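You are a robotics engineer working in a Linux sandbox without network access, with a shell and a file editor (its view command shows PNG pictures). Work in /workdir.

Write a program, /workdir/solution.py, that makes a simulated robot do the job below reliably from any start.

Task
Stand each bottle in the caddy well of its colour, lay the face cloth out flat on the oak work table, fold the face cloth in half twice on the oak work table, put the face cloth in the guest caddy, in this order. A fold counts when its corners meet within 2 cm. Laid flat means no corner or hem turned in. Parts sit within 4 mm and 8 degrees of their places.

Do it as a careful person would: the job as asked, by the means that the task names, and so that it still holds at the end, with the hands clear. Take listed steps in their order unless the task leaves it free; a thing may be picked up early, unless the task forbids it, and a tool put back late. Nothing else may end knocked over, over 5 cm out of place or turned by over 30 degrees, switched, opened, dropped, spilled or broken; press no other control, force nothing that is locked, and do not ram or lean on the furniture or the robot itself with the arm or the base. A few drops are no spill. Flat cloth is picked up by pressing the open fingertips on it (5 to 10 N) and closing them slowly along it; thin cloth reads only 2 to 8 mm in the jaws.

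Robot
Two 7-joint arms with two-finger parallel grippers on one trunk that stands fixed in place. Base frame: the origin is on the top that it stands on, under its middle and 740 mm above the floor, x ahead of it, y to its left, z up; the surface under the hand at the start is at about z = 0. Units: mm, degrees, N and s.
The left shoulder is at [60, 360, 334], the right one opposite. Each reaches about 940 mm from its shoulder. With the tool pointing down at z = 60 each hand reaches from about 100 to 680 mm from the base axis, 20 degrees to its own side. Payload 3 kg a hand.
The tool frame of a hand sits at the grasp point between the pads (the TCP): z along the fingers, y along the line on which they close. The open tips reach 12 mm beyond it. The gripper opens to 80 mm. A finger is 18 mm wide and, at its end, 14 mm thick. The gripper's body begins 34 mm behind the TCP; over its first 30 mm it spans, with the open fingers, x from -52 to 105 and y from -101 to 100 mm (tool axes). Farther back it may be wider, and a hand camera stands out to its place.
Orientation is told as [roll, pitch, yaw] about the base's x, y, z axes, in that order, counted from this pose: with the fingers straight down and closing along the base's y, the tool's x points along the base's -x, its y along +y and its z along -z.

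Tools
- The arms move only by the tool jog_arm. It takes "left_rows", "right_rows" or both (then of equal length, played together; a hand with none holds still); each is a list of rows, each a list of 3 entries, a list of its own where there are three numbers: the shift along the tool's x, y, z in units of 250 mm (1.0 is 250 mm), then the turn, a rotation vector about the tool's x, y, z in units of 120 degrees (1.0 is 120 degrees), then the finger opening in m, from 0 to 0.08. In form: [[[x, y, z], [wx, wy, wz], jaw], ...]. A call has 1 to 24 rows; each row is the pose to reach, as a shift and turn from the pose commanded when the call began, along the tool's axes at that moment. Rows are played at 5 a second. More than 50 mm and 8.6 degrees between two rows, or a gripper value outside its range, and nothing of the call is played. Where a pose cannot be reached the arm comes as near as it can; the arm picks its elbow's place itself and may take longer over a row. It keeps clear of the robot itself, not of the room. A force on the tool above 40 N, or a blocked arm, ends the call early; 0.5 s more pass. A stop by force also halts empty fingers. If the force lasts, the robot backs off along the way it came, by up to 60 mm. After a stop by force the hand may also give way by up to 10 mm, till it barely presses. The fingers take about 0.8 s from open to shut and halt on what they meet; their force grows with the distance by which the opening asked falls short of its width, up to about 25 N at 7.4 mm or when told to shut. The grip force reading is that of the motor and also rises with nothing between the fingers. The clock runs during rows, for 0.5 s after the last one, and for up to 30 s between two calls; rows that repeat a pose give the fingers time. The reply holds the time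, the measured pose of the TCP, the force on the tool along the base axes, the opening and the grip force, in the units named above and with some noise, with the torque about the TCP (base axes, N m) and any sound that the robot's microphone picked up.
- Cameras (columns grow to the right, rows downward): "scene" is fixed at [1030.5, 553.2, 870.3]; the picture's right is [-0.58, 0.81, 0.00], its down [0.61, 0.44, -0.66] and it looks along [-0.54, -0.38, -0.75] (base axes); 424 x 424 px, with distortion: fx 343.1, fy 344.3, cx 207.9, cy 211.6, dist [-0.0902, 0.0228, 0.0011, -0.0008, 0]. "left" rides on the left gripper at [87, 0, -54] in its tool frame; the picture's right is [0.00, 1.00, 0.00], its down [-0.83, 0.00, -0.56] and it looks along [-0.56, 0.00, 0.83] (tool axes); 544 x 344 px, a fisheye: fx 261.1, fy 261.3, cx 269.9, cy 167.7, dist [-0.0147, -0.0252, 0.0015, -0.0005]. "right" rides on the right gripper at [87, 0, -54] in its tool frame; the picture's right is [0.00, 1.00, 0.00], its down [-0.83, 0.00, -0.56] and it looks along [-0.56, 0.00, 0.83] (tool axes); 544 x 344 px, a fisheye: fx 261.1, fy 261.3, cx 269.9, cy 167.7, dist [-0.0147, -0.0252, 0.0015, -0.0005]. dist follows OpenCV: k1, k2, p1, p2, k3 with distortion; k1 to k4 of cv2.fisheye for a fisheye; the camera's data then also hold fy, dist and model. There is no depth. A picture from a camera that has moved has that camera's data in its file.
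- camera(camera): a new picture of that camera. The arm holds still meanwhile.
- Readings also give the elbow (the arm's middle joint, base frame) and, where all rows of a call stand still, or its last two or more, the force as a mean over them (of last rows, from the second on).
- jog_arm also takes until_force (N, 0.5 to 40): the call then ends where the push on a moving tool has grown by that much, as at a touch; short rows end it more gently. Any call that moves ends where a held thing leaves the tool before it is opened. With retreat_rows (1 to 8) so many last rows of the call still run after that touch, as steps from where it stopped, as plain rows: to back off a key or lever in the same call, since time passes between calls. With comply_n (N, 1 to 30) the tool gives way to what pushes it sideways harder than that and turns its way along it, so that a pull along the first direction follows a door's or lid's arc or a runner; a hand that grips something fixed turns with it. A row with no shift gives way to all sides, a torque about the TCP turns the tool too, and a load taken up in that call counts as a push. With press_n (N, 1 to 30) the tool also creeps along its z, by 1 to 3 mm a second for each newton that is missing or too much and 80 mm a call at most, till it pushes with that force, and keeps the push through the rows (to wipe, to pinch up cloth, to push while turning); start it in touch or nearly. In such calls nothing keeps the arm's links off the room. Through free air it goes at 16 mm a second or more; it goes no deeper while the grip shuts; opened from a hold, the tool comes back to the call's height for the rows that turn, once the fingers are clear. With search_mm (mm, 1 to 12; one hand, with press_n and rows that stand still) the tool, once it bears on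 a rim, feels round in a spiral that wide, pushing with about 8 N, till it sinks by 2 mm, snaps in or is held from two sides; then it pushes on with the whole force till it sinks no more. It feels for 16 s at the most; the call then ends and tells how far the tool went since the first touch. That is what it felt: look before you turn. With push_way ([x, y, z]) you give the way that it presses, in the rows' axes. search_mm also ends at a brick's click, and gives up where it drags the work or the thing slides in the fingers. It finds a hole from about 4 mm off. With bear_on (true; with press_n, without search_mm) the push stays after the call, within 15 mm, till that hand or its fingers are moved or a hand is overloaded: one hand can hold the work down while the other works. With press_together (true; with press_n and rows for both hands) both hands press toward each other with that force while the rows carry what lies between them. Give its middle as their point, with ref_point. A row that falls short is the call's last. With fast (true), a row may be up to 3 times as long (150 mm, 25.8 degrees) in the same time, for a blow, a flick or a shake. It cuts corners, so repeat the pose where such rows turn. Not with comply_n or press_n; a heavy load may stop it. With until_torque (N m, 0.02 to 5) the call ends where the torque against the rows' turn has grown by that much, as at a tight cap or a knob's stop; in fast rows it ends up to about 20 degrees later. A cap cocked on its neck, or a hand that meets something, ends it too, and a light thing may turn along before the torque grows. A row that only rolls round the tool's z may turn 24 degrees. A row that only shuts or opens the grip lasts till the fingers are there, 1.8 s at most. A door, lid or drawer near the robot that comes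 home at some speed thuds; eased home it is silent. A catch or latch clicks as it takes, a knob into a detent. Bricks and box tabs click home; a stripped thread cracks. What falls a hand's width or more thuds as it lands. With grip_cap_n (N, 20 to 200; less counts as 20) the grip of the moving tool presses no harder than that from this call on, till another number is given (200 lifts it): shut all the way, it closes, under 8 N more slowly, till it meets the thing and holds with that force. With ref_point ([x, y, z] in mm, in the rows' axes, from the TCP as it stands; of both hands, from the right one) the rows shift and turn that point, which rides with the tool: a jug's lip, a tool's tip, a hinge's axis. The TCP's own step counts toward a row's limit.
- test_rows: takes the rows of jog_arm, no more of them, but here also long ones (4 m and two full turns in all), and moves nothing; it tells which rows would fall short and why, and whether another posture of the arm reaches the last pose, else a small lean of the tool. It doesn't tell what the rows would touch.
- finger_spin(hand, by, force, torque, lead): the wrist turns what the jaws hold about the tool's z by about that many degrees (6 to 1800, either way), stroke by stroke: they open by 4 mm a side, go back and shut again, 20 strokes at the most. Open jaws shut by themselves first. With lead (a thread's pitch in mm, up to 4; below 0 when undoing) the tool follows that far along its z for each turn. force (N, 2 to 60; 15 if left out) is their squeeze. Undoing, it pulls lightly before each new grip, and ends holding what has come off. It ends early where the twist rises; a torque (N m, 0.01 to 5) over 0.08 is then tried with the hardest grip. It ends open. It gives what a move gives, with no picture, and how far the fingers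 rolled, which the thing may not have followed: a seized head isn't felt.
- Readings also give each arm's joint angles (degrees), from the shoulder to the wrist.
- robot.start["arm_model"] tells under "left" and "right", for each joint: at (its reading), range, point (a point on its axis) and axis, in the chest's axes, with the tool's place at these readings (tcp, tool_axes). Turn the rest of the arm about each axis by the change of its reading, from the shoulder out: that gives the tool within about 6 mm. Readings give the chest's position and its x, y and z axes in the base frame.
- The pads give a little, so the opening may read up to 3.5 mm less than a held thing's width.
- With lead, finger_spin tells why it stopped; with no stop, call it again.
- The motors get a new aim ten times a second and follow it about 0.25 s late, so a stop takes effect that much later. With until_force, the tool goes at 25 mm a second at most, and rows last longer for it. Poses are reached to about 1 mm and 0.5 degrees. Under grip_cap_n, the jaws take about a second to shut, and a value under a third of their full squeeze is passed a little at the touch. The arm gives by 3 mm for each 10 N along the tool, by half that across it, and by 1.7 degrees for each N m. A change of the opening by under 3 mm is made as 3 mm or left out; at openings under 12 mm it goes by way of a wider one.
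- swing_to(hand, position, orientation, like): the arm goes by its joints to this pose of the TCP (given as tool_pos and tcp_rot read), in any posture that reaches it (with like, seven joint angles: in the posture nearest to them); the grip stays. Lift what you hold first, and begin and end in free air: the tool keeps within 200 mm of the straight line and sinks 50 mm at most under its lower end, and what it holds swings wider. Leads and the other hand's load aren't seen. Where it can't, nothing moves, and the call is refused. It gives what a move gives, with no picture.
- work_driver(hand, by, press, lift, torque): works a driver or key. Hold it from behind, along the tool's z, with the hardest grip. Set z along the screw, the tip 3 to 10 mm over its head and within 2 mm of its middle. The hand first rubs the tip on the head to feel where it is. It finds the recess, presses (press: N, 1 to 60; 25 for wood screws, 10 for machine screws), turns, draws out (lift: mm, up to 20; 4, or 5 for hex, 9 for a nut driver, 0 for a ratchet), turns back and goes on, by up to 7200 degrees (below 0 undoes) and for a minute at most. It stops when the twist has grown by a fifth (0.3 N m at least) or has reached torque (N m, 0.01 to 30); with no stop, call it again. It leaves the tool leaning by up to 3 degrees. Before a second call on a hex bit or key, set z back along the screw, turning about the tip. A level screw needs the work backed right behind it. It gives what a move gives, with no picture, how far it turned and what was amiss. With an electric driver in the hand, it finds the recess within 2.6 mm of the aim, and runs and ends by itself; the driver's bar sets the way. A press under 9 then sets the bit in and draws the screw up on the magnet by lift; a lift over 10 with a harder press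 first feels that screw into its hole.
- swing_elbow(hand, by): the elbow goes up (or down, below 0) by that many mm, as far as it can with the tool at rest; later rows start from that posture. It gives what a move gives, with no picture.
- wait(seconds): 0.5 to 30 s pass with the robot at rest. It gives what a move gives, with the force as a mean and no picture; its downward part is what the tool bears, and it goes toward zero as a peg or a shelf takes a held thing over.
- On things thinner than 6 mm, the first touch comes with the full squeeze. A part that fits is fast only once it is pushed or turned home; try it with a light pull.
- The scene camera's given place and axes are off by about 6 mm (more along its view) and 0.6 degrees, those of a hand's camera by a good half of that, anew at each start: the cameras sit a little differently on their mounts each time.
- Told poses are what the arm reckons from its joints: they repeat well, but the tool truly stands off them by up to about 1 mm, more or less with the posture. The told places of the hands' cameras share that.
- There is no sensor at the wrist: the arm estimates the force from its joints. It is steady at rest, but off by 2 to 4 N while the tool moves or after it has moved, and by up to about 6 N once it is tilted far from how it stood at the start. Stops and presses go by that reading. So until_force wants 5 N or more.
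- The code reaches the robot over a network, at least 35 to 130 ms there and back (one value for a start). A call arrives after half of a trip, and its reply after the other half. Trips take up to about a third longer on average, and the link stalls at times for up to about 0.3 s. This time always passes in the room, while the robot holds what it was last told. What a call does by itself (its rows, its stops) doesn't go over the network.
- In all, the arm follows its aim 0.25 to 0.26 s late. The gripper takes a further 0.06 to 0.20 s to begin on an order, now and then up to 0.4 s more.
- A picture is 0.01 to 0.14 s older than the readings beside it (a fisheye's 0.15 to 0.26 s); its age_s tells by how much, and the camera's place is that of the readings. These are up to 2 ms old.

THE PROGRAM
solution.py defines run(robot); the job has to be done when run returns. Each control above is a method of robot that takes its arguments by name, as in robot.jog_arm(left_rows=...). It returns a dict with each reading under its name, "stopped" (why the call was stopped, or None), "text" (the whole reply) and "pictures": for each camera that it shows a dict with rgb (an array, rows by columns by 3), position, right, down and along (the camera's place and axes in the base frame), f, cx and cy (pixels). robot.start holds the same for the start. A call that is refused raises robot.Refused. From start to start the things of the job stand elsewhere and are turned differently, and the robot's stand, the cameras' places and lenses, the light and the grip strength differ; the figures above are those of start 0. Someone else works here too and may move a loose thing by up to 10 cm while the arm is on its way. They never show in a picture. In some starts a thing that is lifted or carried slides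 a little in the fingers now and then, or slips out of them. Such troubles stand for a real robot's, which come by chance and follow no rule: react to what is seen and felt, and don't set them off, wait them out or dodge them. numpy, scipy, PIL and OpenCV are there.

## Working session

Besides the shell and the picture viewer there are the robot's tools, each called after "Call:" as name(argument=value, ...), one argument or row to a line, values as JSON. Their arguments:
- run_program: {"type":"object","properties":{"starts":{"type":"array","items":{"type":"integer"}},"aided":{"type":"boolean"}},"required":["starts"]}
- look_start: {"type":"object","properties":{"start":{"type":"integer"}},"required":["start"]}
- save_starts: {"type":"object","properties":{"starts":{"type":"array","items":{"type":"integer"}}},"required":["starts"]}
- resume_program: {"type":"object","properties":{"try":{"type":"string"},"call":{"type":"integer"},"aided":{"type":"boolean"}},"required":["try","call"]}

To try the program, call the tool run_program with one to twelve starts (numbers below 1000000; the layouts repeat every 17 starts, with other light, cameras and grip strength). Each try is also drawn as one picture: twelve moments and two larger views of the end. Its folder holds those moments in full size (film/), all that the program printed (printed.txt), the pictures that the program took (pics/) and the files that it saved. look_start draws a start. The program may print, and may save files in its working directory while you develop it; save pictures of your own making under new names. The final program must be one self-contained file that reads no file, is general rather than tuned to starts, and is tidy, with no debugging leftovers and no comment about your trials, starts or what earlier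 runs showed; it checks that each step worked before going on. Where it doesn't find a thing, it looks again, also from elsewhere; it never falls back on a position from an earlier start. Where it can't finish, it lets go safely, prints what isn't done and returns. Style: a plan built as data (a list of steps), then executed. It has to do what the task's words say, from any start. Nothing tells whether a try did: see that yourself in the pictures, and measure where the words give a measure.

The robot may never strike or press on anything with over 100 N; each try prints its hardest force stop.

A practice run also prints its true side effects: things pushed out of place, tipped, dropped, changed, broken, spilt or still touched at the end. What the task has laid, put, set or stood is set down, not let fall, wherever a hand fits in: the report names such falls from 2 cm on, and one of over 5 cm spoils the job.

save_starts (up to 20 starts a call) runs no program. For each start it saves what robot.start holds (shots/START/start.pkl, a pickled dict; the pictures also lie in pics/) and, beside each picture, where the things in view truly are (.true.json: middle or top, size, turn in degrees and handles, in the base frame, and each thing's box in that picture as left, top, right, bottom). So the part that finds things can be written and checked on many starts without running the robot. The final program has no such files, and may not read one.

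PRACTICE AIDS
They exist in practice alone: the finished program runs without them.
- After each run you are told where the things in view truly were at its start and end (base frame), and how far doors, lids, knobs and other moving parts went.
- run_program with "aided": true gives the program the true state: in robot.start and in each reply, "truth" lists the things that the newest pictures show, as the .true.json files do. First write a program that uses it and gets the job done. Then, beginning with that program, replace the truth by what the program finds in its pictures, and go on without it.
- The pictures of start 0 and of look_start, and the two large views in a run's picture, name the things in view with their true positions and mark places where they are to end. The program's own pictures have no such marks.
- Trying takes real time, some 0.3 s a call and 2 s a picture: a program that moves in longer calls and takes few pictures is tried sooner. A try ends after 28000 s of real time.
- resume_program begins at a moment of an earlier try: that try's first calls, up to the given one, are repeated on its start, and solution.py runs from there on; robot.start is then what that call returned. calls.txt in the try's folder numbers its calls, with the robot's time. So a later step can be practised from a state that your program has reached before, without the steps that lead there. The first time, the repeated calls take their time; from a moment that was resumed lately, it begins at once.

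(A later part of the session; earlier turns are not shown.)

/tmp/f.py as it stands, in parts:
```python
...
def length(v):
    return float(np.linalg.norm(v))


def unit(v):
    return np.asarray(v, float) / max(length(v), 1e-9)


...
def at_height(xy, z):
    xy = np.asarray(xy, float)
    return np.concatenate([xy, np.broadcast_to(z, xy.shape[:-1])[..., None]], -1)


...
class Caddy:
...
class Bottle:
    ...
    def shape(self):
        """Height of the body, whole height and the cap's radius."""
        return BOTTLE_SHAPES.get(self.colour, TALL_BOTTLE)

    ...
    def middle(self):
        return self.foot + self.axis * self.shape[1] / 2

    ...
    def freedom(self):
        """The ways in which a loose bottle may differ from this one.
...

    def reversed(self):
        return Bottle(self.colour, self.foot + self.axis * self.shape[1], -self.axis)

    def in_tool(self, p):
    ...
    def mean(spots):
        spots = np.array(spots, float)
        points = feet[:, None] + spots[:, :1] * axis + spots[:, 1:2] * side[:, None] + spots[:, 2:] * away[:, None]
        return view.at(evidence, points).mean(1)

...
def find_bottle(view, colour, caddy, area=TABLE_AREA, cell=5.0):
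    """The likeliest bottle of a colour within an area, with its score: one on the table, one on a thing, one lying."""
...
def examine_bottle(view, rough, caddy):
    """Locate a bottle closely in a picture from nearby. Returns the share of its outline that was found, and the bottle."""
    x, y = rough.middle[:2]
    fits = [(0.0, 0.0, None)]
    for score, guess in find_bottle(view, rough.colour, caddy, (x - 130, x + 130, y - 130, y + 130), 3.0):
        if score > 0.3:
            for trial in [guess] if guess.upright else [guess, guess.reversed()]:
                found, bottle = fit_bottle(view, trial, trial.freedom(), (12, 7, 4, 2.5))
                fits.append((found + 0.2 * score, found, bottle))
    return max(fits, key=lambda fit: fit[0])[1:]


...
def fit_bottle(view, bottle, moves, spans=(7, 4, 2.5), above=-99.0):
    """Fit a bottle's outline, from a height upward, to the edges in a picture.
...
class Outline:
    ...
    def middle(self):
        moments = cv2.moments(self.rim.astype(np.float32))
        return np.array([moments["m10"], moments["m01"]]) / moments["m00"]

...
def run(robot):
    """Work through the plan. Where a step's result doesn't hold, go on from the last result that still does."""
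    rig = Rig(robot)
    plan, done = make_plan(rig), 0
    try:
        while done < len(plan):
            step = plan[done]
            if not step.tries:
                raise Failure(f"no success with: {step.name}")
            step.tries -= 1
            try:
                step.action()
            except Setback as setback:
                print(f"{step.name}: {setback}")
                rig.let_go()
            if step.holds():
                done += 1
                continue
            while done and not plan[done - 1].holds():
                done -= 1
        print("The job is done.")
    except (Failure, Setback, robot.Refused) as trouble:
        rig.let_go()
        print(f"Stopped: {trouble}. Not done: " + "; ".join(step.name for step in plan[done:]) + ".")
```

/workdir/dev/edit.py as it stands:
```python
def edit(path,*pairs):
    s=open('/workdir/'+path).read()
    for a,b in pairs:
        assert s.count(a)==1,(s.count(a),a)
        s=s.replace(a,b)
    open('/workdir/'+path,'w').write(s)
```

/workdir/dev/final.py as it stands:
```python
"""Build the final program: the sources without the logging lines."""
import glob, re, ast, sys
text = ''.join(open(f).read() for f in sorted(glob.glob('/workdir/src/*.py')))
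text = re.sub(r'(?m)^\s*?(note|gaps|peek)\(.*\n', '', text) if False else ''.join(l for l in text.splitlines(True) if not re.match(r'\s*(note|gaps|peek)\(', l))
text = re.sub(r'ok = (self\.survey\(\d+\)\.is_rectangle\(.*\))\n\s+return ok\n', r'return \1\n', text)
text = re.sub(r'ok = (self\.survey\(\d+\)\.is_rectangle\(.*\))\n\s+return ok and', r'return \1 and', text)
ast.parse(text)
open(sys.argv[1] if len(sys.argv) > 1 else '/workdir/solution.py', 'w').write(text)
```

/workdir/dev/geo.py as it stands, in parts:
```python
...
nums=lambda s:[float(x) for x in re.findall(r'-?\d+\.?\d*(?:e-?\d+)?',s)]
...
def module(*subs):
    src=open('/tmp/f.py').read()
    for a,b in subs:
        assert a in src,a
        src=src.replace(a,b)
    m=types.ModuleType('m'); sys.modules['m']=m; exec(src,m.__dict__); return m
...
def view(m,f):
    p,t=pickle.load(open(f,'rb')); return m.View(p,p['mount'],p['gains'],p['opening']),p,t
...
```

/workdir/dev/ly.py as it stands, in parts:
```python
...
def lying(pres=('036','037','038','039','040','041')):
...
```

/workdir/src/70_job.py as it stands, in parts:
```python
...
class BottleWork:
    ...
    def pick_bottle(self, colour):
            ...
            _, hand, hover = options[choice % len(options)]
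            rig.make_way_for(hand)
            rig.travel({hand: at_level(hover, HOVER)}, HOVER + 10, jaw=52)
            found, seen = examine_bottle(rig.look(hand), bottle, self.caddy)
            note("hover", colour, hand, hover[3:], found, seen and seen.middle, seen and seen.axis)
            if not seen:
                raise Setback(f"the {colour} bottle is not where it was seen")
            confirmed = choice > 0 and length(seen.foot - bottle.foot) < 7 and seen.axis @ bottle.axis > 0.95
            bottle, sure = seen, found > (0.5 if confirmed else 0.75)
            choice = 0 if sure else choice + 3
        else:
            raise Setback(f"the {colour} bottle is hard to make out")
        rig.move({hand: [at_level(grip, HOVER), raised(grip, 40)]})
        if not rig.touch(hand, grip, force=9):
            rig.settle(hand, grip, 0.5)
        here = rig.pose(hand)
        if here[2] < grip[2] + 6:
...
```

View /tmp/ly.png

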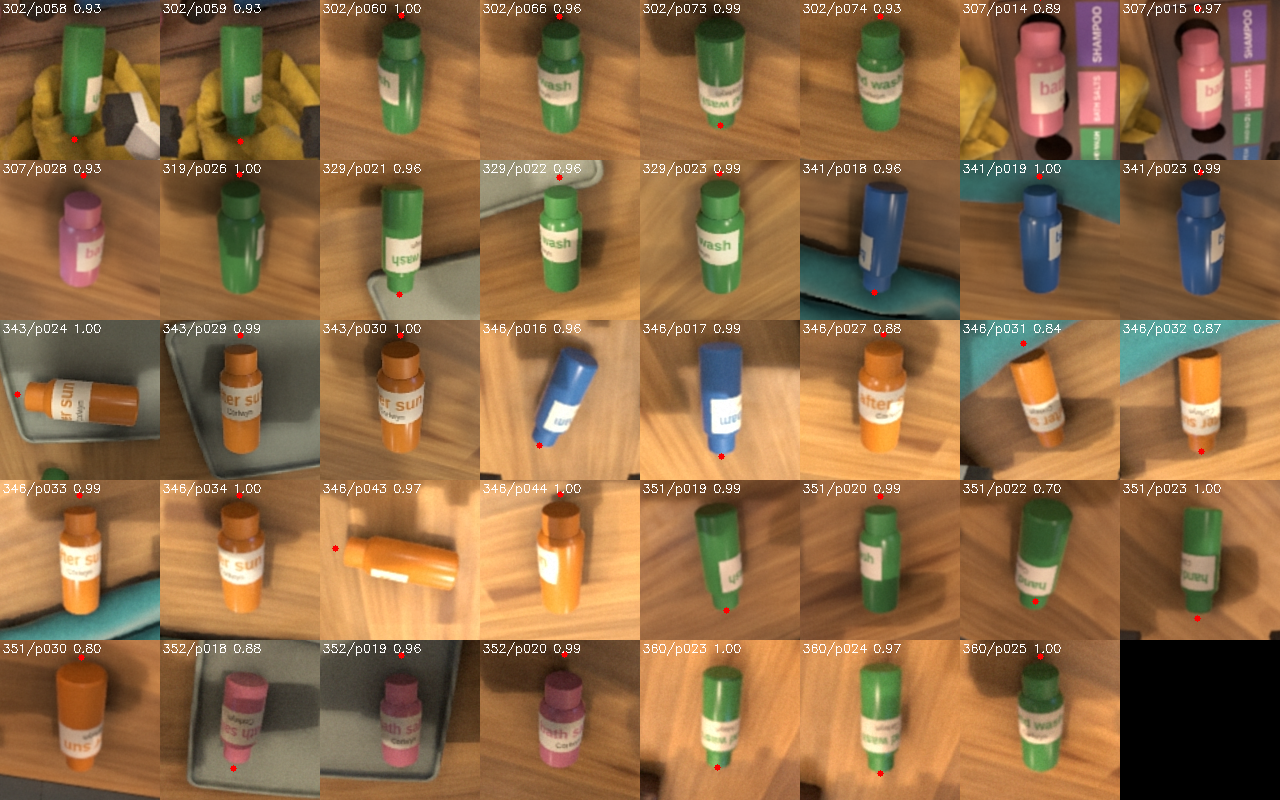

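```bash
cd /workdir; cat > dev/ly2.py <<'E'
import sys; sys.path.insert(0,'/workdir/dev')
from ly import *
m=module(); C=lying()
far=m.Caddy(np.array([0,-3000.]),0,[])
for r in C:
    v,p,t=view(m,r['f']); name=r['f'].split('start')[1][:8]
    ax=r['axis']*(-1 if name in('346/p031','351/p030') else 1)
    x,y=r['mid'][:2]; out=[]
    for score,g in m.find_bottle(v,r['c'],far,(x-130,x+130,y-130,y+130),3.0):
        if score>0.3:
            for tr in [g] if g.upright else [g,g.reversed()]:
                f,b=m.fit_bottle(v,tr,tr.freedom(),(12,7,4,2.5))
                out.append(('U' if b.upright else 'R' if b.axis@ax>0 else 'w')+' %.2f(%.2f) z%.0f %+.2f'%(f,score,b.middle[2],b.axis[2]))
    print(name,r['c'],r['pitch'],' | '.join(out))
E
python3 dev/ly2.py
```

```text
302/p058 green 35.0 U 0.53(0.64) z44 +1.00 | U 0.63(0.54) z64 +1.00 | w 0.71(0.75) z26 -0.03 | R 0.99(0.75) z32 -0.00
302/p059 green 35.0 U 0.59(0.83) z43 +1.00 | U 0.43(0.76) z65 +1.00 | R 1.00(0.72) z35 -0.05 | w 0.79(0.72) z31 +0.03
302/p060 green -22.0 U 0.57(0.67) z43 +1.00 | U 0.63(0.34) z68 +1.00 | R 1.00(0.63) z16 +0.04 | w 0.76(0.63) z15 +0.04
302/p066 green -22.0 U 0.51(0.64) z43 +1.00 | U 0.59(0.32) z70 +1.00 | R 1.00(0.62) z16 +0.03 | w 0.72(0.62) z11 +0.10
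302/p073 green -22.0 U 0.47(0.51) z42 +1.00 | U 0.65(0.35) z69 +1.00 | w 0.84(0.58) z19 +0.13 | R 0.97(0.58) z15 -0.02
302/p074 green -22.0 U 0.51(0.63) z40 +1.00 | R 0.93(0.68) z15 +0.04 | w 0.74(0.68) z14 +0.05
307/p014 pink 0.0 U 0.43(0.72) z36 +1.00 | U 0.47(0.50) z58 +1.00 | R 0.90(0.78) z44 +0.09 | w 0.61(0.78) z42 +0.02
307/p015 pink 0.0 U 0.78(0.74) z35 +1.00 | U 0.74(0.57) z56 +1.00 | R 0.99(0.72) z43 +0.05 | w 0.76(0.72) z40 +0.07
307/p028 pink -22.0 U 0.50(0.63) z33 +1.00 | U 0.38(0.36) z57 +1.00 | R 0.99(0.71) z15 +0.05 | w 0.67(0.71) z16 +0.02
319/p026 green -22.0 U 0.47(0.67) z42 +1.00 | U 0.57(0.38) z66 +1.00 | R 1.00(0.65) z15 +0.03 | w 0.68(0.65) z15 +0.05
329/p021 green 0.0 U 0.51(0.70) z40 +1.00 | U 0.44(0.41) z64 +1.00 | w 0.71(0.72) z15 -0.00 | R 0.97(0.72) z17 +0.09
329/p022 green 0.0 U 0.49(0.71) z42 +1.00 | U 0.46(0.45) z66 +1.00 | R 0.96(0.74) z15 +0.15 | w 0.75(0.74) z13 -0.03
329/p023 green -22.0 U 0.50(0.62) z40 +1.00 | R 0.99(0.75) z15 +0.03 | w 0.75(0.75) z12 +0.07
341/p018 blue 0.0 U 0.60(0.68) z43 +1.00 | U 0.47(0.45) z66 +1.00 | w 0.70(0.58) z16 +0.03 | R 0.97(0.58) z18 +0.01
341/p019 blue 0.0 U 0.57(0.82) z40 +1.00 | U 0.34(0.46) z64 +1.00 | R 1.00(0.67) z17 +0.09 | w 0.66(0.67) z15 +0.00
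341/p023 blue -22.0 U 0.38(0.56) z45 +1.00 | U 0.26(0.32) z67 +1.00 | R 1.00(0.61) z15 +0.05 | w 0.70(0.61) z15 +0.03
343/p024 orange 0.0 U 0.31(0.41) z42 +1.00 | w 0.80(0.65) z16 +0.03 | R 1.00(0.65) z19 -0.02
343/p029 orange 0.0 U 0.68(0.62) z40 +1.00 | U 0.47(0.32) z66 +1.00 | R 0.99(0.49) z20 +0.05 | w 0.64(0.49) z19 +0.04
343/p030 orange -22.0 U 0.54(0.53) z43 +1.00 | R 1.00(0.57) z16 +0.04 | w 0.72(0.57) z12 +0.08
346/p016 blue 0.0 U 0.51(0.50) z45 +1.00 | w 0.78(0.50) z15 -0.06 | R 0.83(0.50) z18 +0.10
346/p017 blue 0.0 U 0.59(0.69) z38 +1.00 | U 0.43(0.46) z63 +1.00 | w 0.78(0.48) z11 +0.04 | R 0.99(0.48) z14 +0.00
346/p027 orange -22.0 U 0.49(0.47) z39 +1.00 | R 0.88(0.65) z18 +0.06 | w 0.66(0.65) z18 +0.01
346/p031 orange 0.0 U 0.50(0.37) z39 +1.00 | w 0.79(0.41) z15 +0.10 | R 0.61(0.41) z14 -0.02
346/p032 orange 0.0 U 0.65(0.63) z40 +1.00 | U 0.49(0.35) z62 +1.00 | R 0.89(0.45) z20 +0.07 | w 0.80(0.45) z20 +0.02
346/p033 orange 0.0 U 0.65(0.63) z43 +1.00 | U 0.44(0.33) z60 +1.00 | R 0.95(0.52) z17 +0.08 | w 0.62(0.52) z18 -0.01
346/p034 orange -22.0 U 0.53(0.47) z43 +1.00 | U 0.56(0.30) z65 +1.00 | R 0.99(0.54) z16 +0.05 | w 0.76(0.54) z23 -0.05
346/p043 orange 0.0 U 0.29(0.37) z43 +1.00 | R 0.97(0.49) z14 -0.00 | w 0.78(0.49) z12 -0.01
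346/p044 orange -22.0 U 0.40(0.66) z37 +1.00 | R 1.00(0.62) z16 +0.04 | w 0.80(0.62) z18 -0.01
351/p019 green 0.0 U 0.54(0.69) z41 +1.00 | U 0.46(0.39) z61 +1.00 | R 1.00(0.52) z14 -0.02 | w 0.76(0.52) z13 +0.09
351/p020 green 0.0 U 0.72(0.84) z39 +1.00 | U 0.57(0.43) z64 +1.00 | R 0.99(0.69) z15 +0.04 | w 0.75(0.69) z15 +0.03
351/p022 green -22.0 U 0.53(0.56) z41 +1.00 | U 0.50(0.37) z63 +1.00 | w 0.71(0.58) z16 +0.11 | R 0.71(0.58) z11 -0.07
351/p023 green 20.0 U 0.71(0.79) z42 +1.00 | U 0.62(0.57) z65 +1.00 | w 0.79(0.63) z9 +0.01 | R 1.00(0.63) z14 -0.01
351/p030 orange -22.0 U 0.38(0.50) z44 +1.00 | U 0.46(0.33) z65 +1.00 | w 0.81(0.57) z17 +0.12 | R 0.62(0.57) z15 -0.06
352/p018 pink 0.0 U 0.69(0.64) z33 +1.00 | U 0.54(0.42) z56 +1.00 | w 0.79(0.61) z17 +0.10 | R 0.87(0.61) z20 -0.04
352/p019 pink 0.0 U 0.81(0.72) z35 +1.00 | U 0.40(0.59) z54 +1.00 | R 0.96(0.72) z19 +0.05 | w 0.70(0.72) z19 +0.03
352/p020 pink -22.0 U 0.71(0.61) z30 +1.00 | U 0.47(0.31) z59 +1.00 | R 0.99(0.66) z16 +0.05 | w 0.76(0.66) z14 +0.05
360/p023 green 0.0 U 0.60(0.67) z37 +1.00 | U 0.46(0.37) z65 +1.00 | w 0.76(0.67) z14 +0.10 | R 1.00(0.67) z15 -0.02
360/p024 green 0.0 U 0.63(0.73) z42 +1.00 | U 0.41(0.47) z61 +1.00 | R 0.97(0.53) z14 +0.00 | w 0.79(0.53) z13 +0.09
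360/p025 green -22.0 U 0.53(0.63) z41 +1.00 | R 1.00(0.64) z16 +0.03 | w 0.79(0.64) z15 +0.04
```

```bash
cd /workdir; cat > dev/ly2.py <<'E'
import sys,time; sys.path.insert(0,'/workdir/dev')
from ly import *
m=module(); C=lying()
far=m.Caddy(np.array([0,-3000.]),0,[])
for r in C:
    v,p,t=view(m,r['f']); name=r['f'].split('start')[1][:8]
    ax=r['axis']*(-1 if name in('346/p031','351/p030') else 1)
    x,y=r['mid'][:2]; out={'R':[],'w':[]}
    t0=time.time()
    score,g=m.find_bottle(v,r['c'],far,(x-130,x+130,y-130,y+130),3.0)[2]
    t1=time.time()
    for tr in [g,g.reversed()]:
        for s in (0,-7,7,-14,14):
            st=m.Bottle(tr.colour,tr.foot+s*tr.axis,tr.axis)
            f,b=m.fit_bottle(v,st,st.freedom(),(12,7,4,2.5))
            out['R' if b.axis@ax>0 else 'w'].append(f)
    print(name,r['c'],r['pitch'],np.array(out['R']),np.array(out['w']),'margin3 %.2f'%(max(out['R'][:3])-max(out['w'][:3])),'margin5 %.2f'%(max(out['R'])-max(out['w'])),'%.1f %.1f'%(t1-t0,time.time()-t1))
E
python3 dev/ly2.py; grep -h "hover" runs/03[7-9]_*/log.txt runs/04*_*/log.txt | grep -E "tilt [0-9]$" | grep -v None | awk '{for(i=1;i<=NF;i++) if($i ~ /\]$/ && i>8){print $(i+1); break}}' | sort -n | head -40 | tr '\n' ' '
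```

```text
302/p058 green 35.0 [0.99 0.7  1.   0.75 0.58] [0.71 0.77 0.44 0.53 0.71] margin3 0.23 margin5 0.23 0.3 0.5
302/p059 green 35.0 [1.   1.   1.   0.67 0.58] [0.79 0.77 0.74 0.45 0.67] margin3 0.21 margin5 0.21 0.2 0.4
302/p060 green -22.0 [1.   0.84 1.   0.82 0.7 ] [0.76 0.76 0.8  0.59 0.76] margin3 0.20 margin5 0.20 0.3 0.4
302/p066 green -22.0 [1.   0.84 0.86 0.78 0.71] [0.72 0.64 0.64 0.66 0.79] margin3 0.28 margin5 0.21 0.3 0.6
302/p073 green -22.0 [0.97 0.62 1.   0.67 0.67] [0.84 0.62 0.75 0.8  0.68] margin3 0.16 margin5 0.16 0.3 0.4
302/p074 green -22.0 [0.93 0.97 0.82 0.82 0.75] [0.74 0.63 0.74 0.53 0.66] margin3 0.24 margin5 0.24 0.1 0.4
307/p014 pink 0.0 [0.9  0.9  0.6  0.88 0.66] [0.61 0.68 0.66 0.76 0.72] margin3 0.22 margin5 0.14 0.3 0.4
307/p015 pink 0.0 [0.99 0.69 0.95 0.6  0.85] [0.76 0.75 0.68 0.67 0.74] margin3 0.22 margin5 0.22 0.3 0.5
307/p028 pink -22.0 [0.99 0.86 0.99 0.72 0.53] [0.67 0.54 0.7  0.51 0.68] margin3 0.29 margin5 0.29 0.2 0.4
319/p026 green -22.0 [1.   1.   0.78 0.8  0.44] [0.68 0.45 0.71 0.51 0.67] margin3 0.29 margin5 0.29 0.3 0.6
329/p021 green 0.0 [0.97 0.76 0.78 0.63 0.72] [0.71 0.6  0.66 0.42 0.72] margin3 0.26 margin5 0.25 0.1 0.4
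329/p022 green 0.0 [0.96 0.96 0.97 0.65 0.97] [0.75 0.76 0.78 0.63 0.72] margin3 0.20 margin5 0.20 0.2 0.5
329/p023 green -22.0 [0.99 0.86 0.99 0.84 0.82] [0.75 0.68 0.63 0.64 0.75] margin3 0.24 margin5 0.24 0.3 0.4
341/p018 blue 0.0 [0.97 0.97 0.83 0.62 0.39] [0.7  0.64 0.76 0.56 0.7 ] margin3 0.21 margin5 0.21 0.1 0.4
341/p019 blue 0.0 [1.   0.79 1.   0.7  0.72] [0.66 0.54 0.68 0.5  0.64] margin3 0.32 margin5 0.32 0.1 0.5
341/p023 blue -22.0 [1.   0.99 0.7  0.84 0.49] [0.7  0.53 0.75 0.4  0.74] margin3 0.25 margin5 0.25 0.2 0.6
343/p024 orange 0.0 [1.   1.   1.   0.58 0.43] [0.8  0.78 0.8  0.49 0.62] margin3 0.20 margin5 0.20 0.2 0.5
343/p029 orange 0.0 [0.99 0.82 0.76 0.62 0.59] [0.64 0.58 0.74 0.51 0.72] margin3 0.25 margin5 0.25 0.2 0.7
343/p030 orange -22.0 [1.   0.84 1.   0.93 0.72] [0.72 0.62 0.68 0.61 0.66] margin3 0.28 margin5 0.28 0.2 0.6
346/p016 blue 0.0 [0.83 0.74 0.96 0.64 0.96] [0.78 0.79 0.61 0.75 0.65] margin3 0.17 margin5 0.17 0.2 0.6
346/p017 blue 0.0 [0.99 1.   0.97 0.53 0.87] [0.78 0.78 0.78 0.6  0.5 ] margin3 0.22 margin5 0.22 0.1 0.4
346/p027 orange -22.0 [0.88 0.86 0.88 0.75 0.76] [0.66 0.76 0.78 0.5  0.82] margin3 0.10 margin5 0.06 0.1 0.4
346/p031 orange 0.0 [0.61 0.66 0.96 0.46 0.92] [0.79 0.75 0.5  0.69 0.5 ] margin3 0.17 margin5 0.17 0.2 0.3
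346/p032 orange 0.0 [0.89 0.8  0.89 0.49 0.84] [0.8  0.59 0.88 0.7  0.5 ] margin3 0.02 margin5 0.02 0.1 0.3
346/p033 orange 0.0 [0.95 0.79 0.68 0.82 0.47] [0.62 0.62 0.62 0.43 0.71] margin3 0.33 margin5 0.24 0.2 0.4
346/p034 orange -22.0 [0.99 0.99 0.91 0.85 0.66] [0.76 0.53 0.83 0.59 0.8 ] margin3 0.16 margin5 0.16 0.1 0.6
346/p043 orange 0.0 [0.97 0.97 0.98 0.61 0.45] [0.78 0.78 0.7  0.56 0.58] margin3 0.20 margin5 0.20 0.2 0.5
346/p044 orange -22.0 [1.   1.   0.82 0.68 0.6 ] [0.8  0.71 0.78 0.55 0.8 ] margin3 0.20 margin5 0.20 0.3 0.7
351/p019 green 0.0 [1.   0.87 1.   0.58 0.97] [0.76 0.79 0.72 0.59 0.49] margin3 0.21 margin5 0.21 0.4 0.7
351/p020 green 0.0 [0.99 0.99 1.   0.62 0.88] [0.75 0.7  0.75 0.71 0.71] margin3 0.25 margin5 0.25 0.2 0.6
351/p022 green -22.0 [0.71 0.63 0.91 0.52 0.89] [0.71 0.65 0.62 0.84 0.62] margin3 0.20 margin5 0.07 0.2 0.4
351/p023 green 20.0 [1.   1.   1.   0.68 1.  ] [0.79 0.79 0.81 0.7  0.71] margin3 0.19 margin5 0.19 0.1 0.3
351/p030 orange -22.0 [0.62 0.72 0.99 0.71 0.58] [0.81 0.55 0.65 0.55 0.68] margin3 0.17 margin5 0.17 0.1 0.3
352/p018 pink 0.0 [0.87 0.87 0.84 0.53 0.88] [0.79 0.69 0.78 0.5  0.49] margin3 0.08 margin5 0.09 0.1 0.3
352/p019 pink 0.0 [0.96 0.62 0.96 0.65 0.45] [0.7  0.64 0.51 0.5  0.53] margin3 0.27 margin5 0.27 0.1 0.4
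352/p020 pink -22.0 [0.99 0.57 0.74 0.65 0.6 ] [0.76 0.58 0.64 0.63 0.68] margin3 0.22 margin5 0.22 0.1 0.5
360/p023 green 0.0 [1.   0.86 1.   0.78 0.86] [0.76 0.75 0.79 0.55 0.88] margin3 0.21 margin5 0.12 0.2 0.5
360/p024 green 0.0 [0.97 0.97 0.97 0.61 0.83] [0.79 0.81 0.79 0.59 0.71] margin3 0.16 margin5 0.16 0.2 0.4
360/p025 green -22.0 [1.   1.   0.8  0.8  0.82] [0.79 0.62 0.79 0.54 0.82] margin3 0.21 margin5 0.18 0.2 0.4
0.43 0.49 0.53 0.57 0.59 0.62 0.78 0.81 0.81 0.82 0.82 0.82 0.84 0.84 0.84 0.84 0.84 0.84 0.84 0.84 0.85 0.85 0.85 0.85 0.85 0.85 0.85 0.87 0.87 0.87 0.87 0.87 0.87 0.87 0.87 0.87 0.88 0.88 0.88 0.88 
```

```bash
cd /workdir; python3 - <<'E'
import sys; sys.path.insert(0,'dev')
from edit import edit
edit('src/40_bottle.py',
('''            for trial in [guess] if guess.upright else [guess, guess.reversed()]:
''','''            for trial in [guess] if guess.upright else guess.look_alikes():
'''),
('''    def reversed(self):
        return Bottle(self.colour, self.foot + self.axis * self.shape[1], -self.axis)
''','''    def look_alikes(self):
        """This bottle and the same end for end, each also shifted a little along its axis."""
        ends = ((self.foot, self.axis), (self.foot + self.axis * self.shape[1], -self.axis))
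        return [Bottle(self.colour, foot + by * axis, axis) for foot, axis in ends for by in (0, -7, 7)]
'''))
edit('src/70_job.py',
('''found > (0.5 if confirmed else 0.75)''','''found > (0.5 if confirmed else 0.75 if seen.upright else 0.9)'''))
edit('src/90_plan.py',
('''(Failure, Setback, robot.Refused) as''','''(Failure, Setback, robot.Refused, ValueError, cv2.error) as'''))
E
python3 dev/final.py; awk 'length>130' solution.py; python3 -m py_compile solution.py; cp solution.py /tmp/f.py; grep -n "reversed" solution.py
cat > dev/ly3.py <<'E'
import sys,time; sys.path.insert(0,'/workdir/dev')
from ly import *
m=module(); C=lying()
far=m.Caddy(np.array([0,-3000.]),0,[])
for r in C:
    v,p,t=view(m,r['f']); name=r['f'].split('start')[1][:8]
    ax=r['axis']*(-1 if name in('346/p031','351/p030') else 1)
    f,b=m.examine_bottle(v,m.Bottle(r['c'],r['mid']-ax*39,ax),far)
    print(name,'%.2f'%f,'%.2f'%(b.axis@ax),end=' | ')
E
python3 dev/ly3.py
```

```text
302/p058 1.00 1.00 | 302/p059 1.00 1.00 | 302/p060 1.00 1.00 | 302/p066 1.00 1.00 | 302/p073 0.99 1.00 | 302/p074 0.97 1.00 | 307/p014 0.90 1.00 | 307/p015 0.97 1.00 | 307/p028 0.99 1.00 | 319/p026 1.00 1.00 | 329/p021 0.97 1.00 | 329/p022 0.97 1.00 | 329/p023 0.99 1.00 | 341/p018 0.97 1.00 | 341/p019 1.00 1.00 | 341/p023 1.00 1.00 | 343/p024 1.00 1.00 | 343/p029 0.99 1.00 | 343/p030 1.00 1.00 | 346/p016 0.96 1.00 | 346/p017 1.00 1.00 | 346/p027 0.88 1.00 | 346/p031 0.96 0.99 | 346/p032 0.89 1.00 | 346/p033 0.95 1.00 | 346/p034 0.99 1.00 | 346/p043 0.98 1.00 | 346/p044 1.00 1.00 | 351/p019 1.00 1.00 | 351/p020 1.00 1.00 | 351/p022 0.91 0.99 | 351/p023 1.00 1.00 | 351/p030 0.99 1.00 | 352/p018 0.88 1.00 | 352/p019 0.97 1.00 | 352/p020 0.99 1.00 | 360/p023 1.00 1.00 | 360/p024 0.97 1.00 | 360/p025 1.00 1.00 | 
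```

```bash
cd /workdir; nproc; cat > dev/up3.py <<'E'
import sys,time; sys.path.insert(0,'/workdir/dev')
from geo import *
from multiprocessing import Pool
m=module()
far=m.Caddy(np.array([0,-3000.]),0,[])
C=[]
for pre in ('037','038','039','040','041'):
  for d in sorted(glob.glob(f'/workdir/runs/{pre}_*')):
    for l in open(d+'/log.txt').read().splitlines():
        if '] hover' in l and re.search(r'tilt \d$',l) and 'None' not in l:
            k=int(re.search(r' p(\d+)\]',l).group(1)); s=l.split('] ',1)[1]; v=nums(s)
            C.append(dict(f=f'{d}/p{k:03d}.pkl',c=s.split()[1],mid=np.array(v[4:7]),true=np.array(v[10:12]),found=v[3]))
def one(r):
    v,p,t=view(m,r['f']); x,y=r['mid'][:2]; U=[0];L=[0]
    for score,g in m.find_bottle(v,r['c'],far,(x-130,x+130,y-130,y+130),3.0):
        if score>0.3:
            for tr in [g] if g.upright else g.look_alikes():
                f,b=m.fit_bottle(v,tr,tr.freedom(),(12,7,4,2.5)); (U if b.upright else L).append(f+0.2*score)
    return max(U)-max(L),max(U),max(L),r['found'],r['c'],r['f'][14:]
if __name__=='__main__':
    R=sorted(Pool(3).map(one,C)); print(len(R))
    for r in R[:25]: print('%.2f %.2f %.2f %.2f'%r[:4],*r[4:])
E
OMP_NUM_THREADS=1 python3 dev/up3.py
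```

```text
2
388
-0.14 0.59 0.73 0.43 orange 041_start354/p016.pkl
-0.06 0.65 0.70 1.00 orange 037_start300/p020.pkl
-0.04 0.71 0.75 0.59 orange 038_start322/p021.pkl
-0.01 0.68 0.69 0.84 purple 037_start308/p013.pkl
0.03 0.58 0.55 0.49 orange 041_start354/p017.pkl
0.11 0.66 0.55 0.62 orange 038_start322/p020.pkl
0.22 1.02 0.81 0.84 green 039_start324/p019.pkl
0.22 1.05 0.83 0.90 green 038_start321/p019.pkl
0.23 0.74 0.51 0.57 orange 041_start354/p019.pkl
0.23 1.01 0.78 0.84 blue 039_start335/p010.pkl
0.23 1.05 0.82 0.87 green 041_start355/p019.pkl
0.25 1.12 0.87 0.96 pink 037_start307/p029.pkl
0.25 1.07 0.83 0.91 green 038_start322/p016.pkl
0.25 1.01 0.76 0.85 purple 038_start315/p013.pkl
0.25 1.12 0.87 0.97 orange 040_start346/p035.pkl
0.25 1.03 0.78 0.90 blue 037_start302/p010.pkl
0.25 1.09 0.83 0.94 orange 038_start323/p016.pkl
0.26 1.08 0.83 0.96 green 037_start302/p055.pkl
0.27 1.04 0.77 0.85 green 040_start336/p020.pkl
0.27 1.08 0.82 0.90 green 040_start348/p019.pkl
0.27 1.14 0.87 0.97 green 041_start360/p026.pkl
0.27 0.98 0.71 0.81 purple 038_start321/p013.pkl
0.27 1.07 0.80 0.88 blue 038_start315/p010.pkl
0.27 1.07 0.79 0.90 blue 038_start320/p010.pkl
0.28 1.18 0.90 0.97 pink 040_start345/p007.pkl
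```

```bash
cd /workdir; python3 - <<'E'
import cv2,numpy as np
F=['041_start354/my_p016','041_start354/my_p017','041_start354/my_p019','037_start300/my_p020','038_start322/my_p020','038_start322/my_p021','037_start308/my_p013','041_start354/my_p018']
T=[]
for f in F:
    im=cv2.imread(f'runs/{f}.png'); cv2.putText(im,f,(60,20),0,0.6,(255,255,255),2); T.append(im)
T.append(T[0]*0)
cv2.imwrite('/tmp/a.png',np.vstack([np.hstack(T[i:i+3]) for i in (0,3,6)]))
E
grep -h " p1[4-9]\]\| p2[0-1]\]" runs/041_start354/log.txt | cut -c1-200; echo; grep -h " p19\]\| p2[0-3]\]" runs/038_start322/log.txt | cut -c1-200; echo;  grep -h " p19\]\| p2[0-1]\]" runs/037_start300/log.txt | cut -c1-200; echo;  grep -h " p1[2-4]\]" runs/037_start308/log.txt | cut -c1-200
```

```text
[103s w208 c56 p14] held purple 0.89 [-0.   -0.1  -0.28] -0.2 TRUE [447.0, -374.0] 104.0 tilt 0
[103s w208 c56 p14] well purple [-0.45 -0.17] TRUE [447.0, -374.0] 104.0 tilt 0
[103s w208 c56 p14] label purple 6 purple TRUE [447.0, -374.0] 104.0 tilt 0
[112s w225 c61 p14] down 0.13 
[115s w232 c64 p15] stands purple 0.93 [ 0.14 -0.43  0.  ] 0.96 TRUE [446.0, -413.0] 5.0 tilt 0
[120s w241 c67 p16] hover orange left [ 0.   20.    4.32] 0.43 [338.74 369.87  42.99] [0. 0. 1.] TRUE [325.0, 373.0] 5.0 tilt 0
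[123s w247 c69 p17] hover orange left [  0.    20.   -37.97] 0.49 [324.91 367.31  67.3 ] [0. 0. 1.] TRUE [325.0, 373.0] 5.0 tilt 0
[126s w251 c71 p18] hover orange left [  0.    30.   -18.42] 0.53 [331.73 373.6   42.51] [0. 0. 1.] TRUE [325.0, 373.0] 5.0 tilt 0
[130s w259 c73 p19] hover orange left [ 0.   30.   67.87] 0.57 [323.16 373.98  41.47] [0. 0. 1.] TRUE [325.0, 373.0] 5.0 tilt 0
[133s w265 c75 p20] hover orange left [ 0.   20.   23.04] 0.99 [320.67 370.06  45.56] [0. 0. 1.] TRUE [325.0, 373.0] 5.0 tilt 0
[140s w275 c79 p20] set down orange [558.    48.    49.44   0.    20.1  -32.07] TRUE [325.0, 370.0] 5.0 tilt 0
[149s w296 c83 p20] AGAIN stand bottle 4 of 5 in its well 
[158s w311 c86 p21] hover orange right [ 0.    0.   90.05] 0.97 [562.53  46.96  39.15] [0. 0. 1.] TRUE [562.0, 47.0] 0.0 tilt 0

[163s w315 c92 p19] stands green 1.0 [-0.16  0.29  0.  ] 0.96 TRUE [446.0, -324.0] 5.0 tilt 0
[168s w323 c95 p20] hover orange left [ 0.   30.    7.13] 0.62 [310.02 368.34  67.06] [0. 0. 1.] TRUE [306.0, 375.0] 5.0 tilt 0
[170s w328 c97 p21] hover orange left [ 0.   30.   21.91] 0.59 [310.77 371.61  63.5 ] [0. 0. 1.] TRUE [306.0, 375.0] 5.0 tilt 0
[177s w336 c101 p21] set down orange [558.    48.    48.     0.    20.   -32.07] TRUE [306.0, 373.0] 5.0 tilt 3
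[184s w348 c105 p21] AGAIN stand bottle 5 of 5 in its well 
[193s w362 c108 p22] hover orange right [ 0.    0.   90.03] 1.0 [553.88  52.12  39.37] [0. 0. 1.] TRUE [554.0, 51.0] 0.0 tilt 0
[205s w385 c116 p23] held orange 1.0 [ 0.01  0.53 -2.69] 0.0 TRUE [445.0, -195.0] 100.0 tilt 0
[205s w385 c116 p23] well orange [-0.14  0.03] 0.57 TRUE [445.0, -195.0] 100.0 tilt 0
[212s w399 c121 p23] down 24.16 
[230s w445 c122 p23] ! jog_arm ['the right tool went since the first touch: [-2.4, 2.1, 0.0]'] 
[230s w445 c122 p23] search [-2.14  1.86] 3.06 

[156s w288 c90 p19] stands green 0.95 [ 0.54 -1.53  0.  ] 0.99 TRUE [447.0, -326.0] 5.0 tilt 0
[161s w296 c93 p20] hover orange left [ 0.   20.    5.71] 1.0 [311.74 375.61  43.37] [0. 0. 1.] TRUE [313.0, 375.0] 5.0 tilt 0
[170s w309 c99 p20] set down orange [558.    48.    52.03   0.    20.   -32.07] TRUE [313.0, 376.0] 5.0 tilt 0
[179s w326 c103 p20] AGAIN stand bottle 5 of 5 in its well 
[188s w339 c106 p21] hover orange right [ 0.    0.   90.05] 0.97 [559.68  47.5   38.51] [0. 0. 1.] TRUE [560.0, 47.0] 0.0 tilt 0

[96s w222 c45 p12] stands blue 0.97 [ 0.08 -1.8   0.  ] 0.89 TRUE [498.0, -335.0] 5.0 tilt 0
[100s w229 c47 p13] hover purple right [ 0.    0.   90.16] 0.84 [416.1  264.85  42.84] [0. 0. 1.] TRUE [416.0, 263.0] 5.0 tilt 0
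[111s w251 c52 p14] held purple 0.96 [-0.89  0.47 -0.01] 0.02 TRUE [498.0, -427.0] 106.0 tilt 0
[111s w251 c52 p14] well purple [-1.17 -0.23] TRUE [498.0, -427.0] 106.0 tilt 0
[115s w262 c55 p14] down 20.24 
[120s w274 c56 p14] ! jog_arm ['the right tool went since the first touch: [-0.7, -0.2, -21.7]', 'stopped in row 20 (right hand): it sank and bears again, or is held from two sides; the commanded pose
[120s w274 c56 p14] search [ 0.15 -0.06] -1.66 
```

View /tmp/a.png

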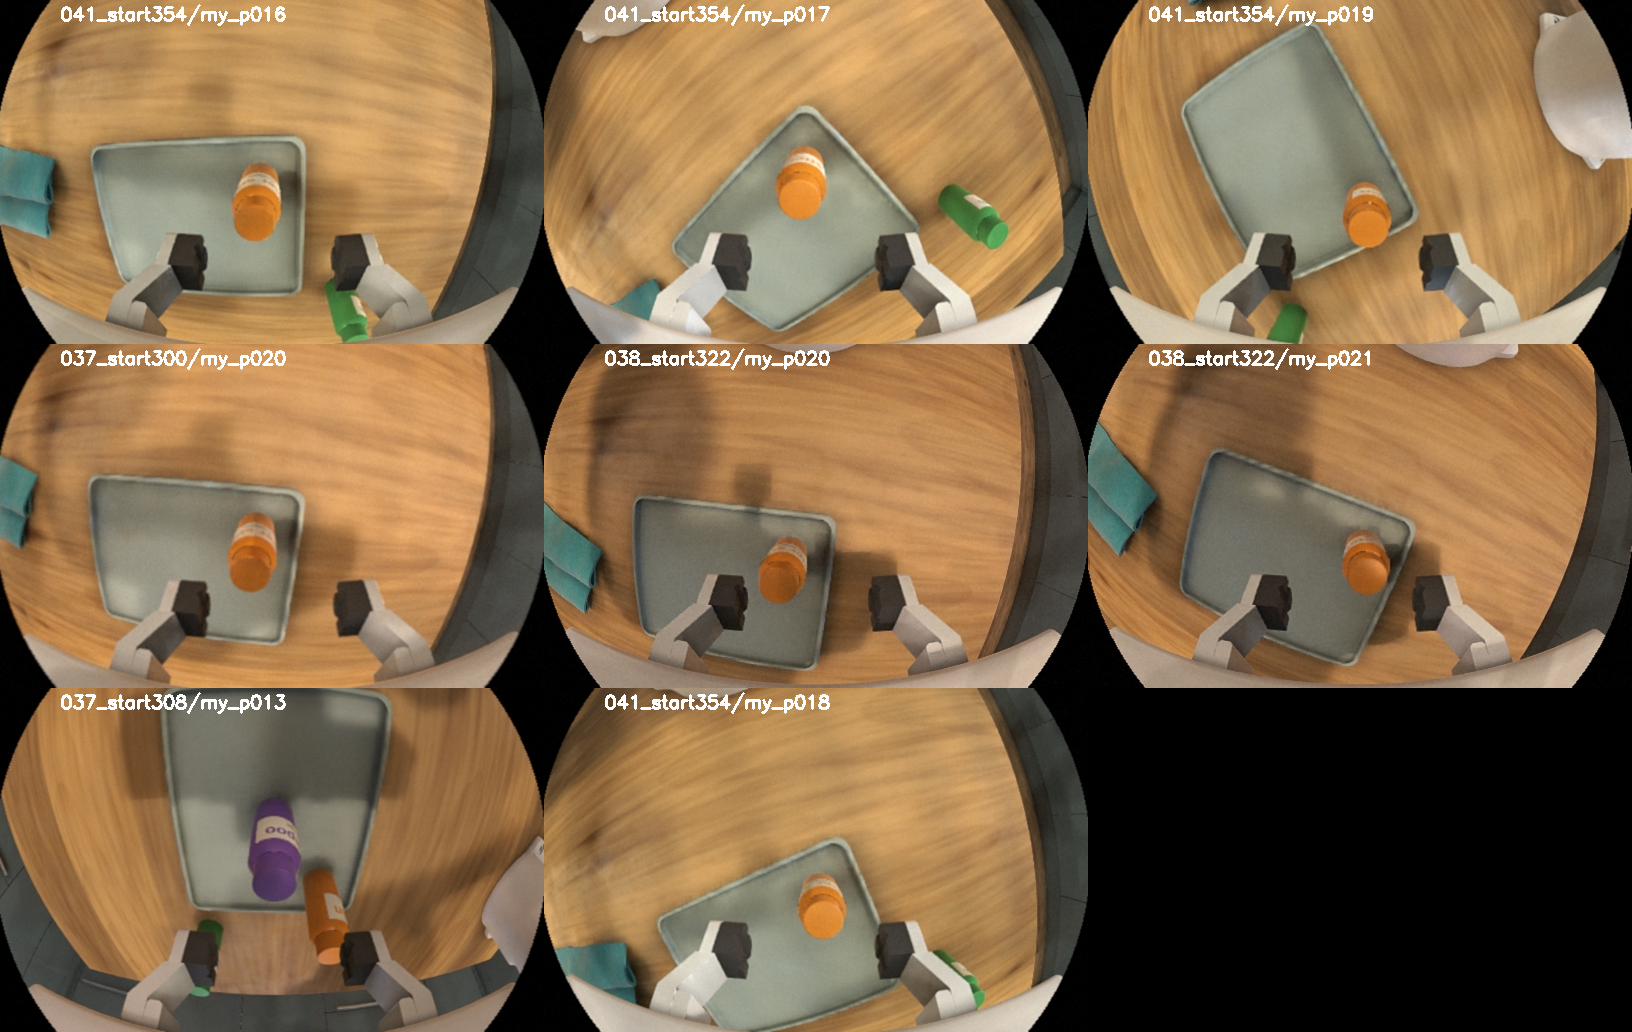

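```bash
cd /workdir; cat > dev/up4.py <<'E'
import sys,time; sys.path.insert(0,'/workdir/dev')
from up3 import *
S=(0,-7,7,-14,14)
def one(r):
    v,p,t=view(m,r['f']); x,y=r['mid'][:2]; out=[]
    for score,g in m.find_bottle(v,r['c'],far,(x-130,x+130,y-130,y+130),3.0)[:2]:
        if score>0.3:
            way=m.at_height(m.unit((g.middle-v.origin)[:2]),0.0)
            for s in S:
                tr=m.Bottle(g.colour,g.foot+s*way,g.axis)
                f,b=m.fit_bottle(v,tr,tr.freedom(),(12,7,4,2.5)); out.append((f+0.2*score,f,s,m.length(b.foot[:2]-r['true']),b.foot[2]))
    return r,out
if __name__=='__main__':
    R=Pool(2).map(one,C); pickle.dump(R,open('/tmp/up4.pkl','wb'))
    for sub in ((0,),(0,-7,7),S):
        B=np.array([max(o for o in out if o[2] in sub) for r,out in R])
        print(sub,'found',np.sort(B[:,1])[:16],'err',np.sort(B[:,3])[-10:],B[:,3].mean())
    for r,out in R:
        if max(o for o in out if o[2]==0)[1]<0.8: print(r['f'][14:],[(o[2],round(o[1],2),round(o[3],1)) for o in out])
E
OMP_NUM_THREADS=1 python3 dev/up4.py
```

```text
(0,) found [0.46 0.47 0.5  0.5  0.52 0.57 0.59 0.79 0.81 0.82 0.82 0.82 0.82 0.84 0.84 0.84] err [ 6.26  6.35  6.54  6.7   6.82  7.79 12.82 13.82 14.33 18.31] 1.5211610959338804
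(0, -7, 7) found [0.53 0.79 0.81 0.82 0.82 0.84 0.84 0.84 0.84 0.84 0.84 0.85 0.85 0.85 0.85 0.85] err [5.49 5.55 5.68 5.79 5.87 6.23 6.35 6.56 6.63 6.82] 1.3979564805866864
(0, -7, 7, -14, 14) found [0.79 0.81 0.82 0.82 0.84 0.84 0.84 0.84 0.84 0.84 0.85 0.85 0.85 0.85 0.85 0.85] err [5.48 5.49 5.68 5.79 5.87 6.23 6.35 6.56 6.63 6.82] 1.402452043257519
037_start300/p020.pkl [(0, np.float64(0.5), 18.3), (-7, np.float64(1.0), 1.6), (7, np.float64(0.51), 18.5), (-14, np.float64(1.0), 1.7), (14, np.float64(0.4), 27.1), (0, np.float64(0.37), 10.1), (-7, np.float64(0.46), 0.9), (7, np.float64(0.37), 10.5), (-14, np.float64(0.37), 9.0), (14, np.float64(0.56), 18.1)]
037_start308/p013.pkl [(0, np.float64(0.5), 13.8), (-7, np.float64(0.85), 1.3), (7, np.float64(0.46), 14.8), (-14, np.float64(0.84), 1.2), (14, np.float64(0.51), 17.8), (0, np.float64(0.47), 5.6), (-7, np.float64(0.65), 3.3), (7, np.float64(0.47), 5.8), (-14, np.float64(0.24), 16.6), (14, np.float64(0.47), 6.0)]
038_start316/p013.pkl [(0, np.float64(0.79), 1.2), (-7, np.float64(0.79), 1.1), (7, np.float64(0.47), 15.8), (-14, np.float64(0.25), 13.1), (14, np.float64(0.47), 16.1), (0, np.float64(0.72), 3.6), (-7, np.float64(0.71), 3.7), (7, np.float64(0.5), 4.6), (-14, np.float64(0.24), 15.1), (14, np.float64(0.51), 4.8)]
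038_start322/p020.pkl [(0, np.float64(0.52), 12.8), (-7, np.float64(0.94), 5.3), (7, np.float64(0.5), 12.9), (-14, np.float64(0.94), 5.4), (14, np.float64(0.64), 20.1), (0, np.float64(0.56), 7.7), (-7, np.float64(0.52), 7.5), (7, np.float64(0.52), 7.8), (-14, np.float64(0.71), 7.0), (14, np.float64(0.45), 14.0)]
038_start322/p021.pkl [(0, np.float64(0.57), 7.8), (-7, np.float64(0.96), 5.5), (7, np.float64(0.53), 14.2), (-14, np.float64(0.96), 5.5), (14, np.float64(0.51), 14.3), (0, np.float64(0.57), 5.9), (-7, np.float64(0.76), 6.8), (7, np.float64(0.47), 10.0), (-14, np.float64(0.65), 7.5), (14, np.float64(0.53), 9.7)]
041_start354/p016.pkl [(0, np.float64(0.46), 14.3), (-7, np.float64(0.44), 13.9), (7, np.float64(0.47), 14.4), (-14, np.float64(0.97), 5.1), (14, np.float64(0.35), 23.6), (0, np.float64(0.37), 6.5), (-7, np.float64(0.53), 3.5), (7, np.float64(0.35), 7.0), (-14, np.float64(0.63), 8.2), (14, np.float64(0.44), 14.1)]
041_start354/p017.pkl [(0, np.float64(0.41), 9.7), (-7, np.float64(1.0), 4.2), (7, np.float64(0.43), 9.9), (-14, np.float64(1.0), 4.2), (14, np.float64(0.37), 24.1), (0, np.float64(0.47), 5.7), (-7, np.float64(0.6), 3.2), (7, np.float64(0.49), 5.8), (-14, np.float64(0.38), 9.6), (14, np.float64(0.37), 16.8)]
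041_start354/p019.pkl [(0, np.float64(0.59), 4.6), (-7, np.float64(0.99), 4.9), (7, np.float64(0.54), 11.4), (-14, np.float64(0.99), 5.0), (14, np.float64(0.4), 17.3), (0, np.float64(0.5), 3.0), (-7, np.float64(0.68), 6.9), (7, np.float64(0.47), 6.6), (-14, np.float64(0.68), 6.9), (14, np.float64(0.41), 13.1)]
```

```bash
cd /workdir; python3 - <<'E'
import sys; sys.path.insert(0,'dev')
from edit import edit
edit('src/40_bottle.py',
('''            for trial in [guess] if guess.upright else guess.look_alikes():
''','''            for trial in guess.look_alikes(view.origin):
'''),
('''    def look_alikes(self):
        """This bottle and the same end for end, each also shifted a little along its axis."""
''','''    def look_alikes(self, eye):
        """What a rough sighting from `eye` may be: it may stand nearer, or lie shifted along its axis or end for end."""
        if self.upright:
            nearer = at_height(unit((eye - self.foot)[:2]), 0.0)
            return [Bottle(self.colour, self.foot + by * nearer, self.axis) for by in (0, 7, 14)]
'''))
E
python3 dev/final.py; awk 'length>130' solution.py; python3 -m py_compile solution.py; cp solution.py /tmp/f.py; python3 dev/ly3.py | tr '|' '\n' | sort -k2 | head -5
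```

```text
 
 346/p027 0.88 1.00 
 352/p018 0.88 1.00 
 346/p032 0.89 1.00 
 307/p014 0.90 1.00 
```

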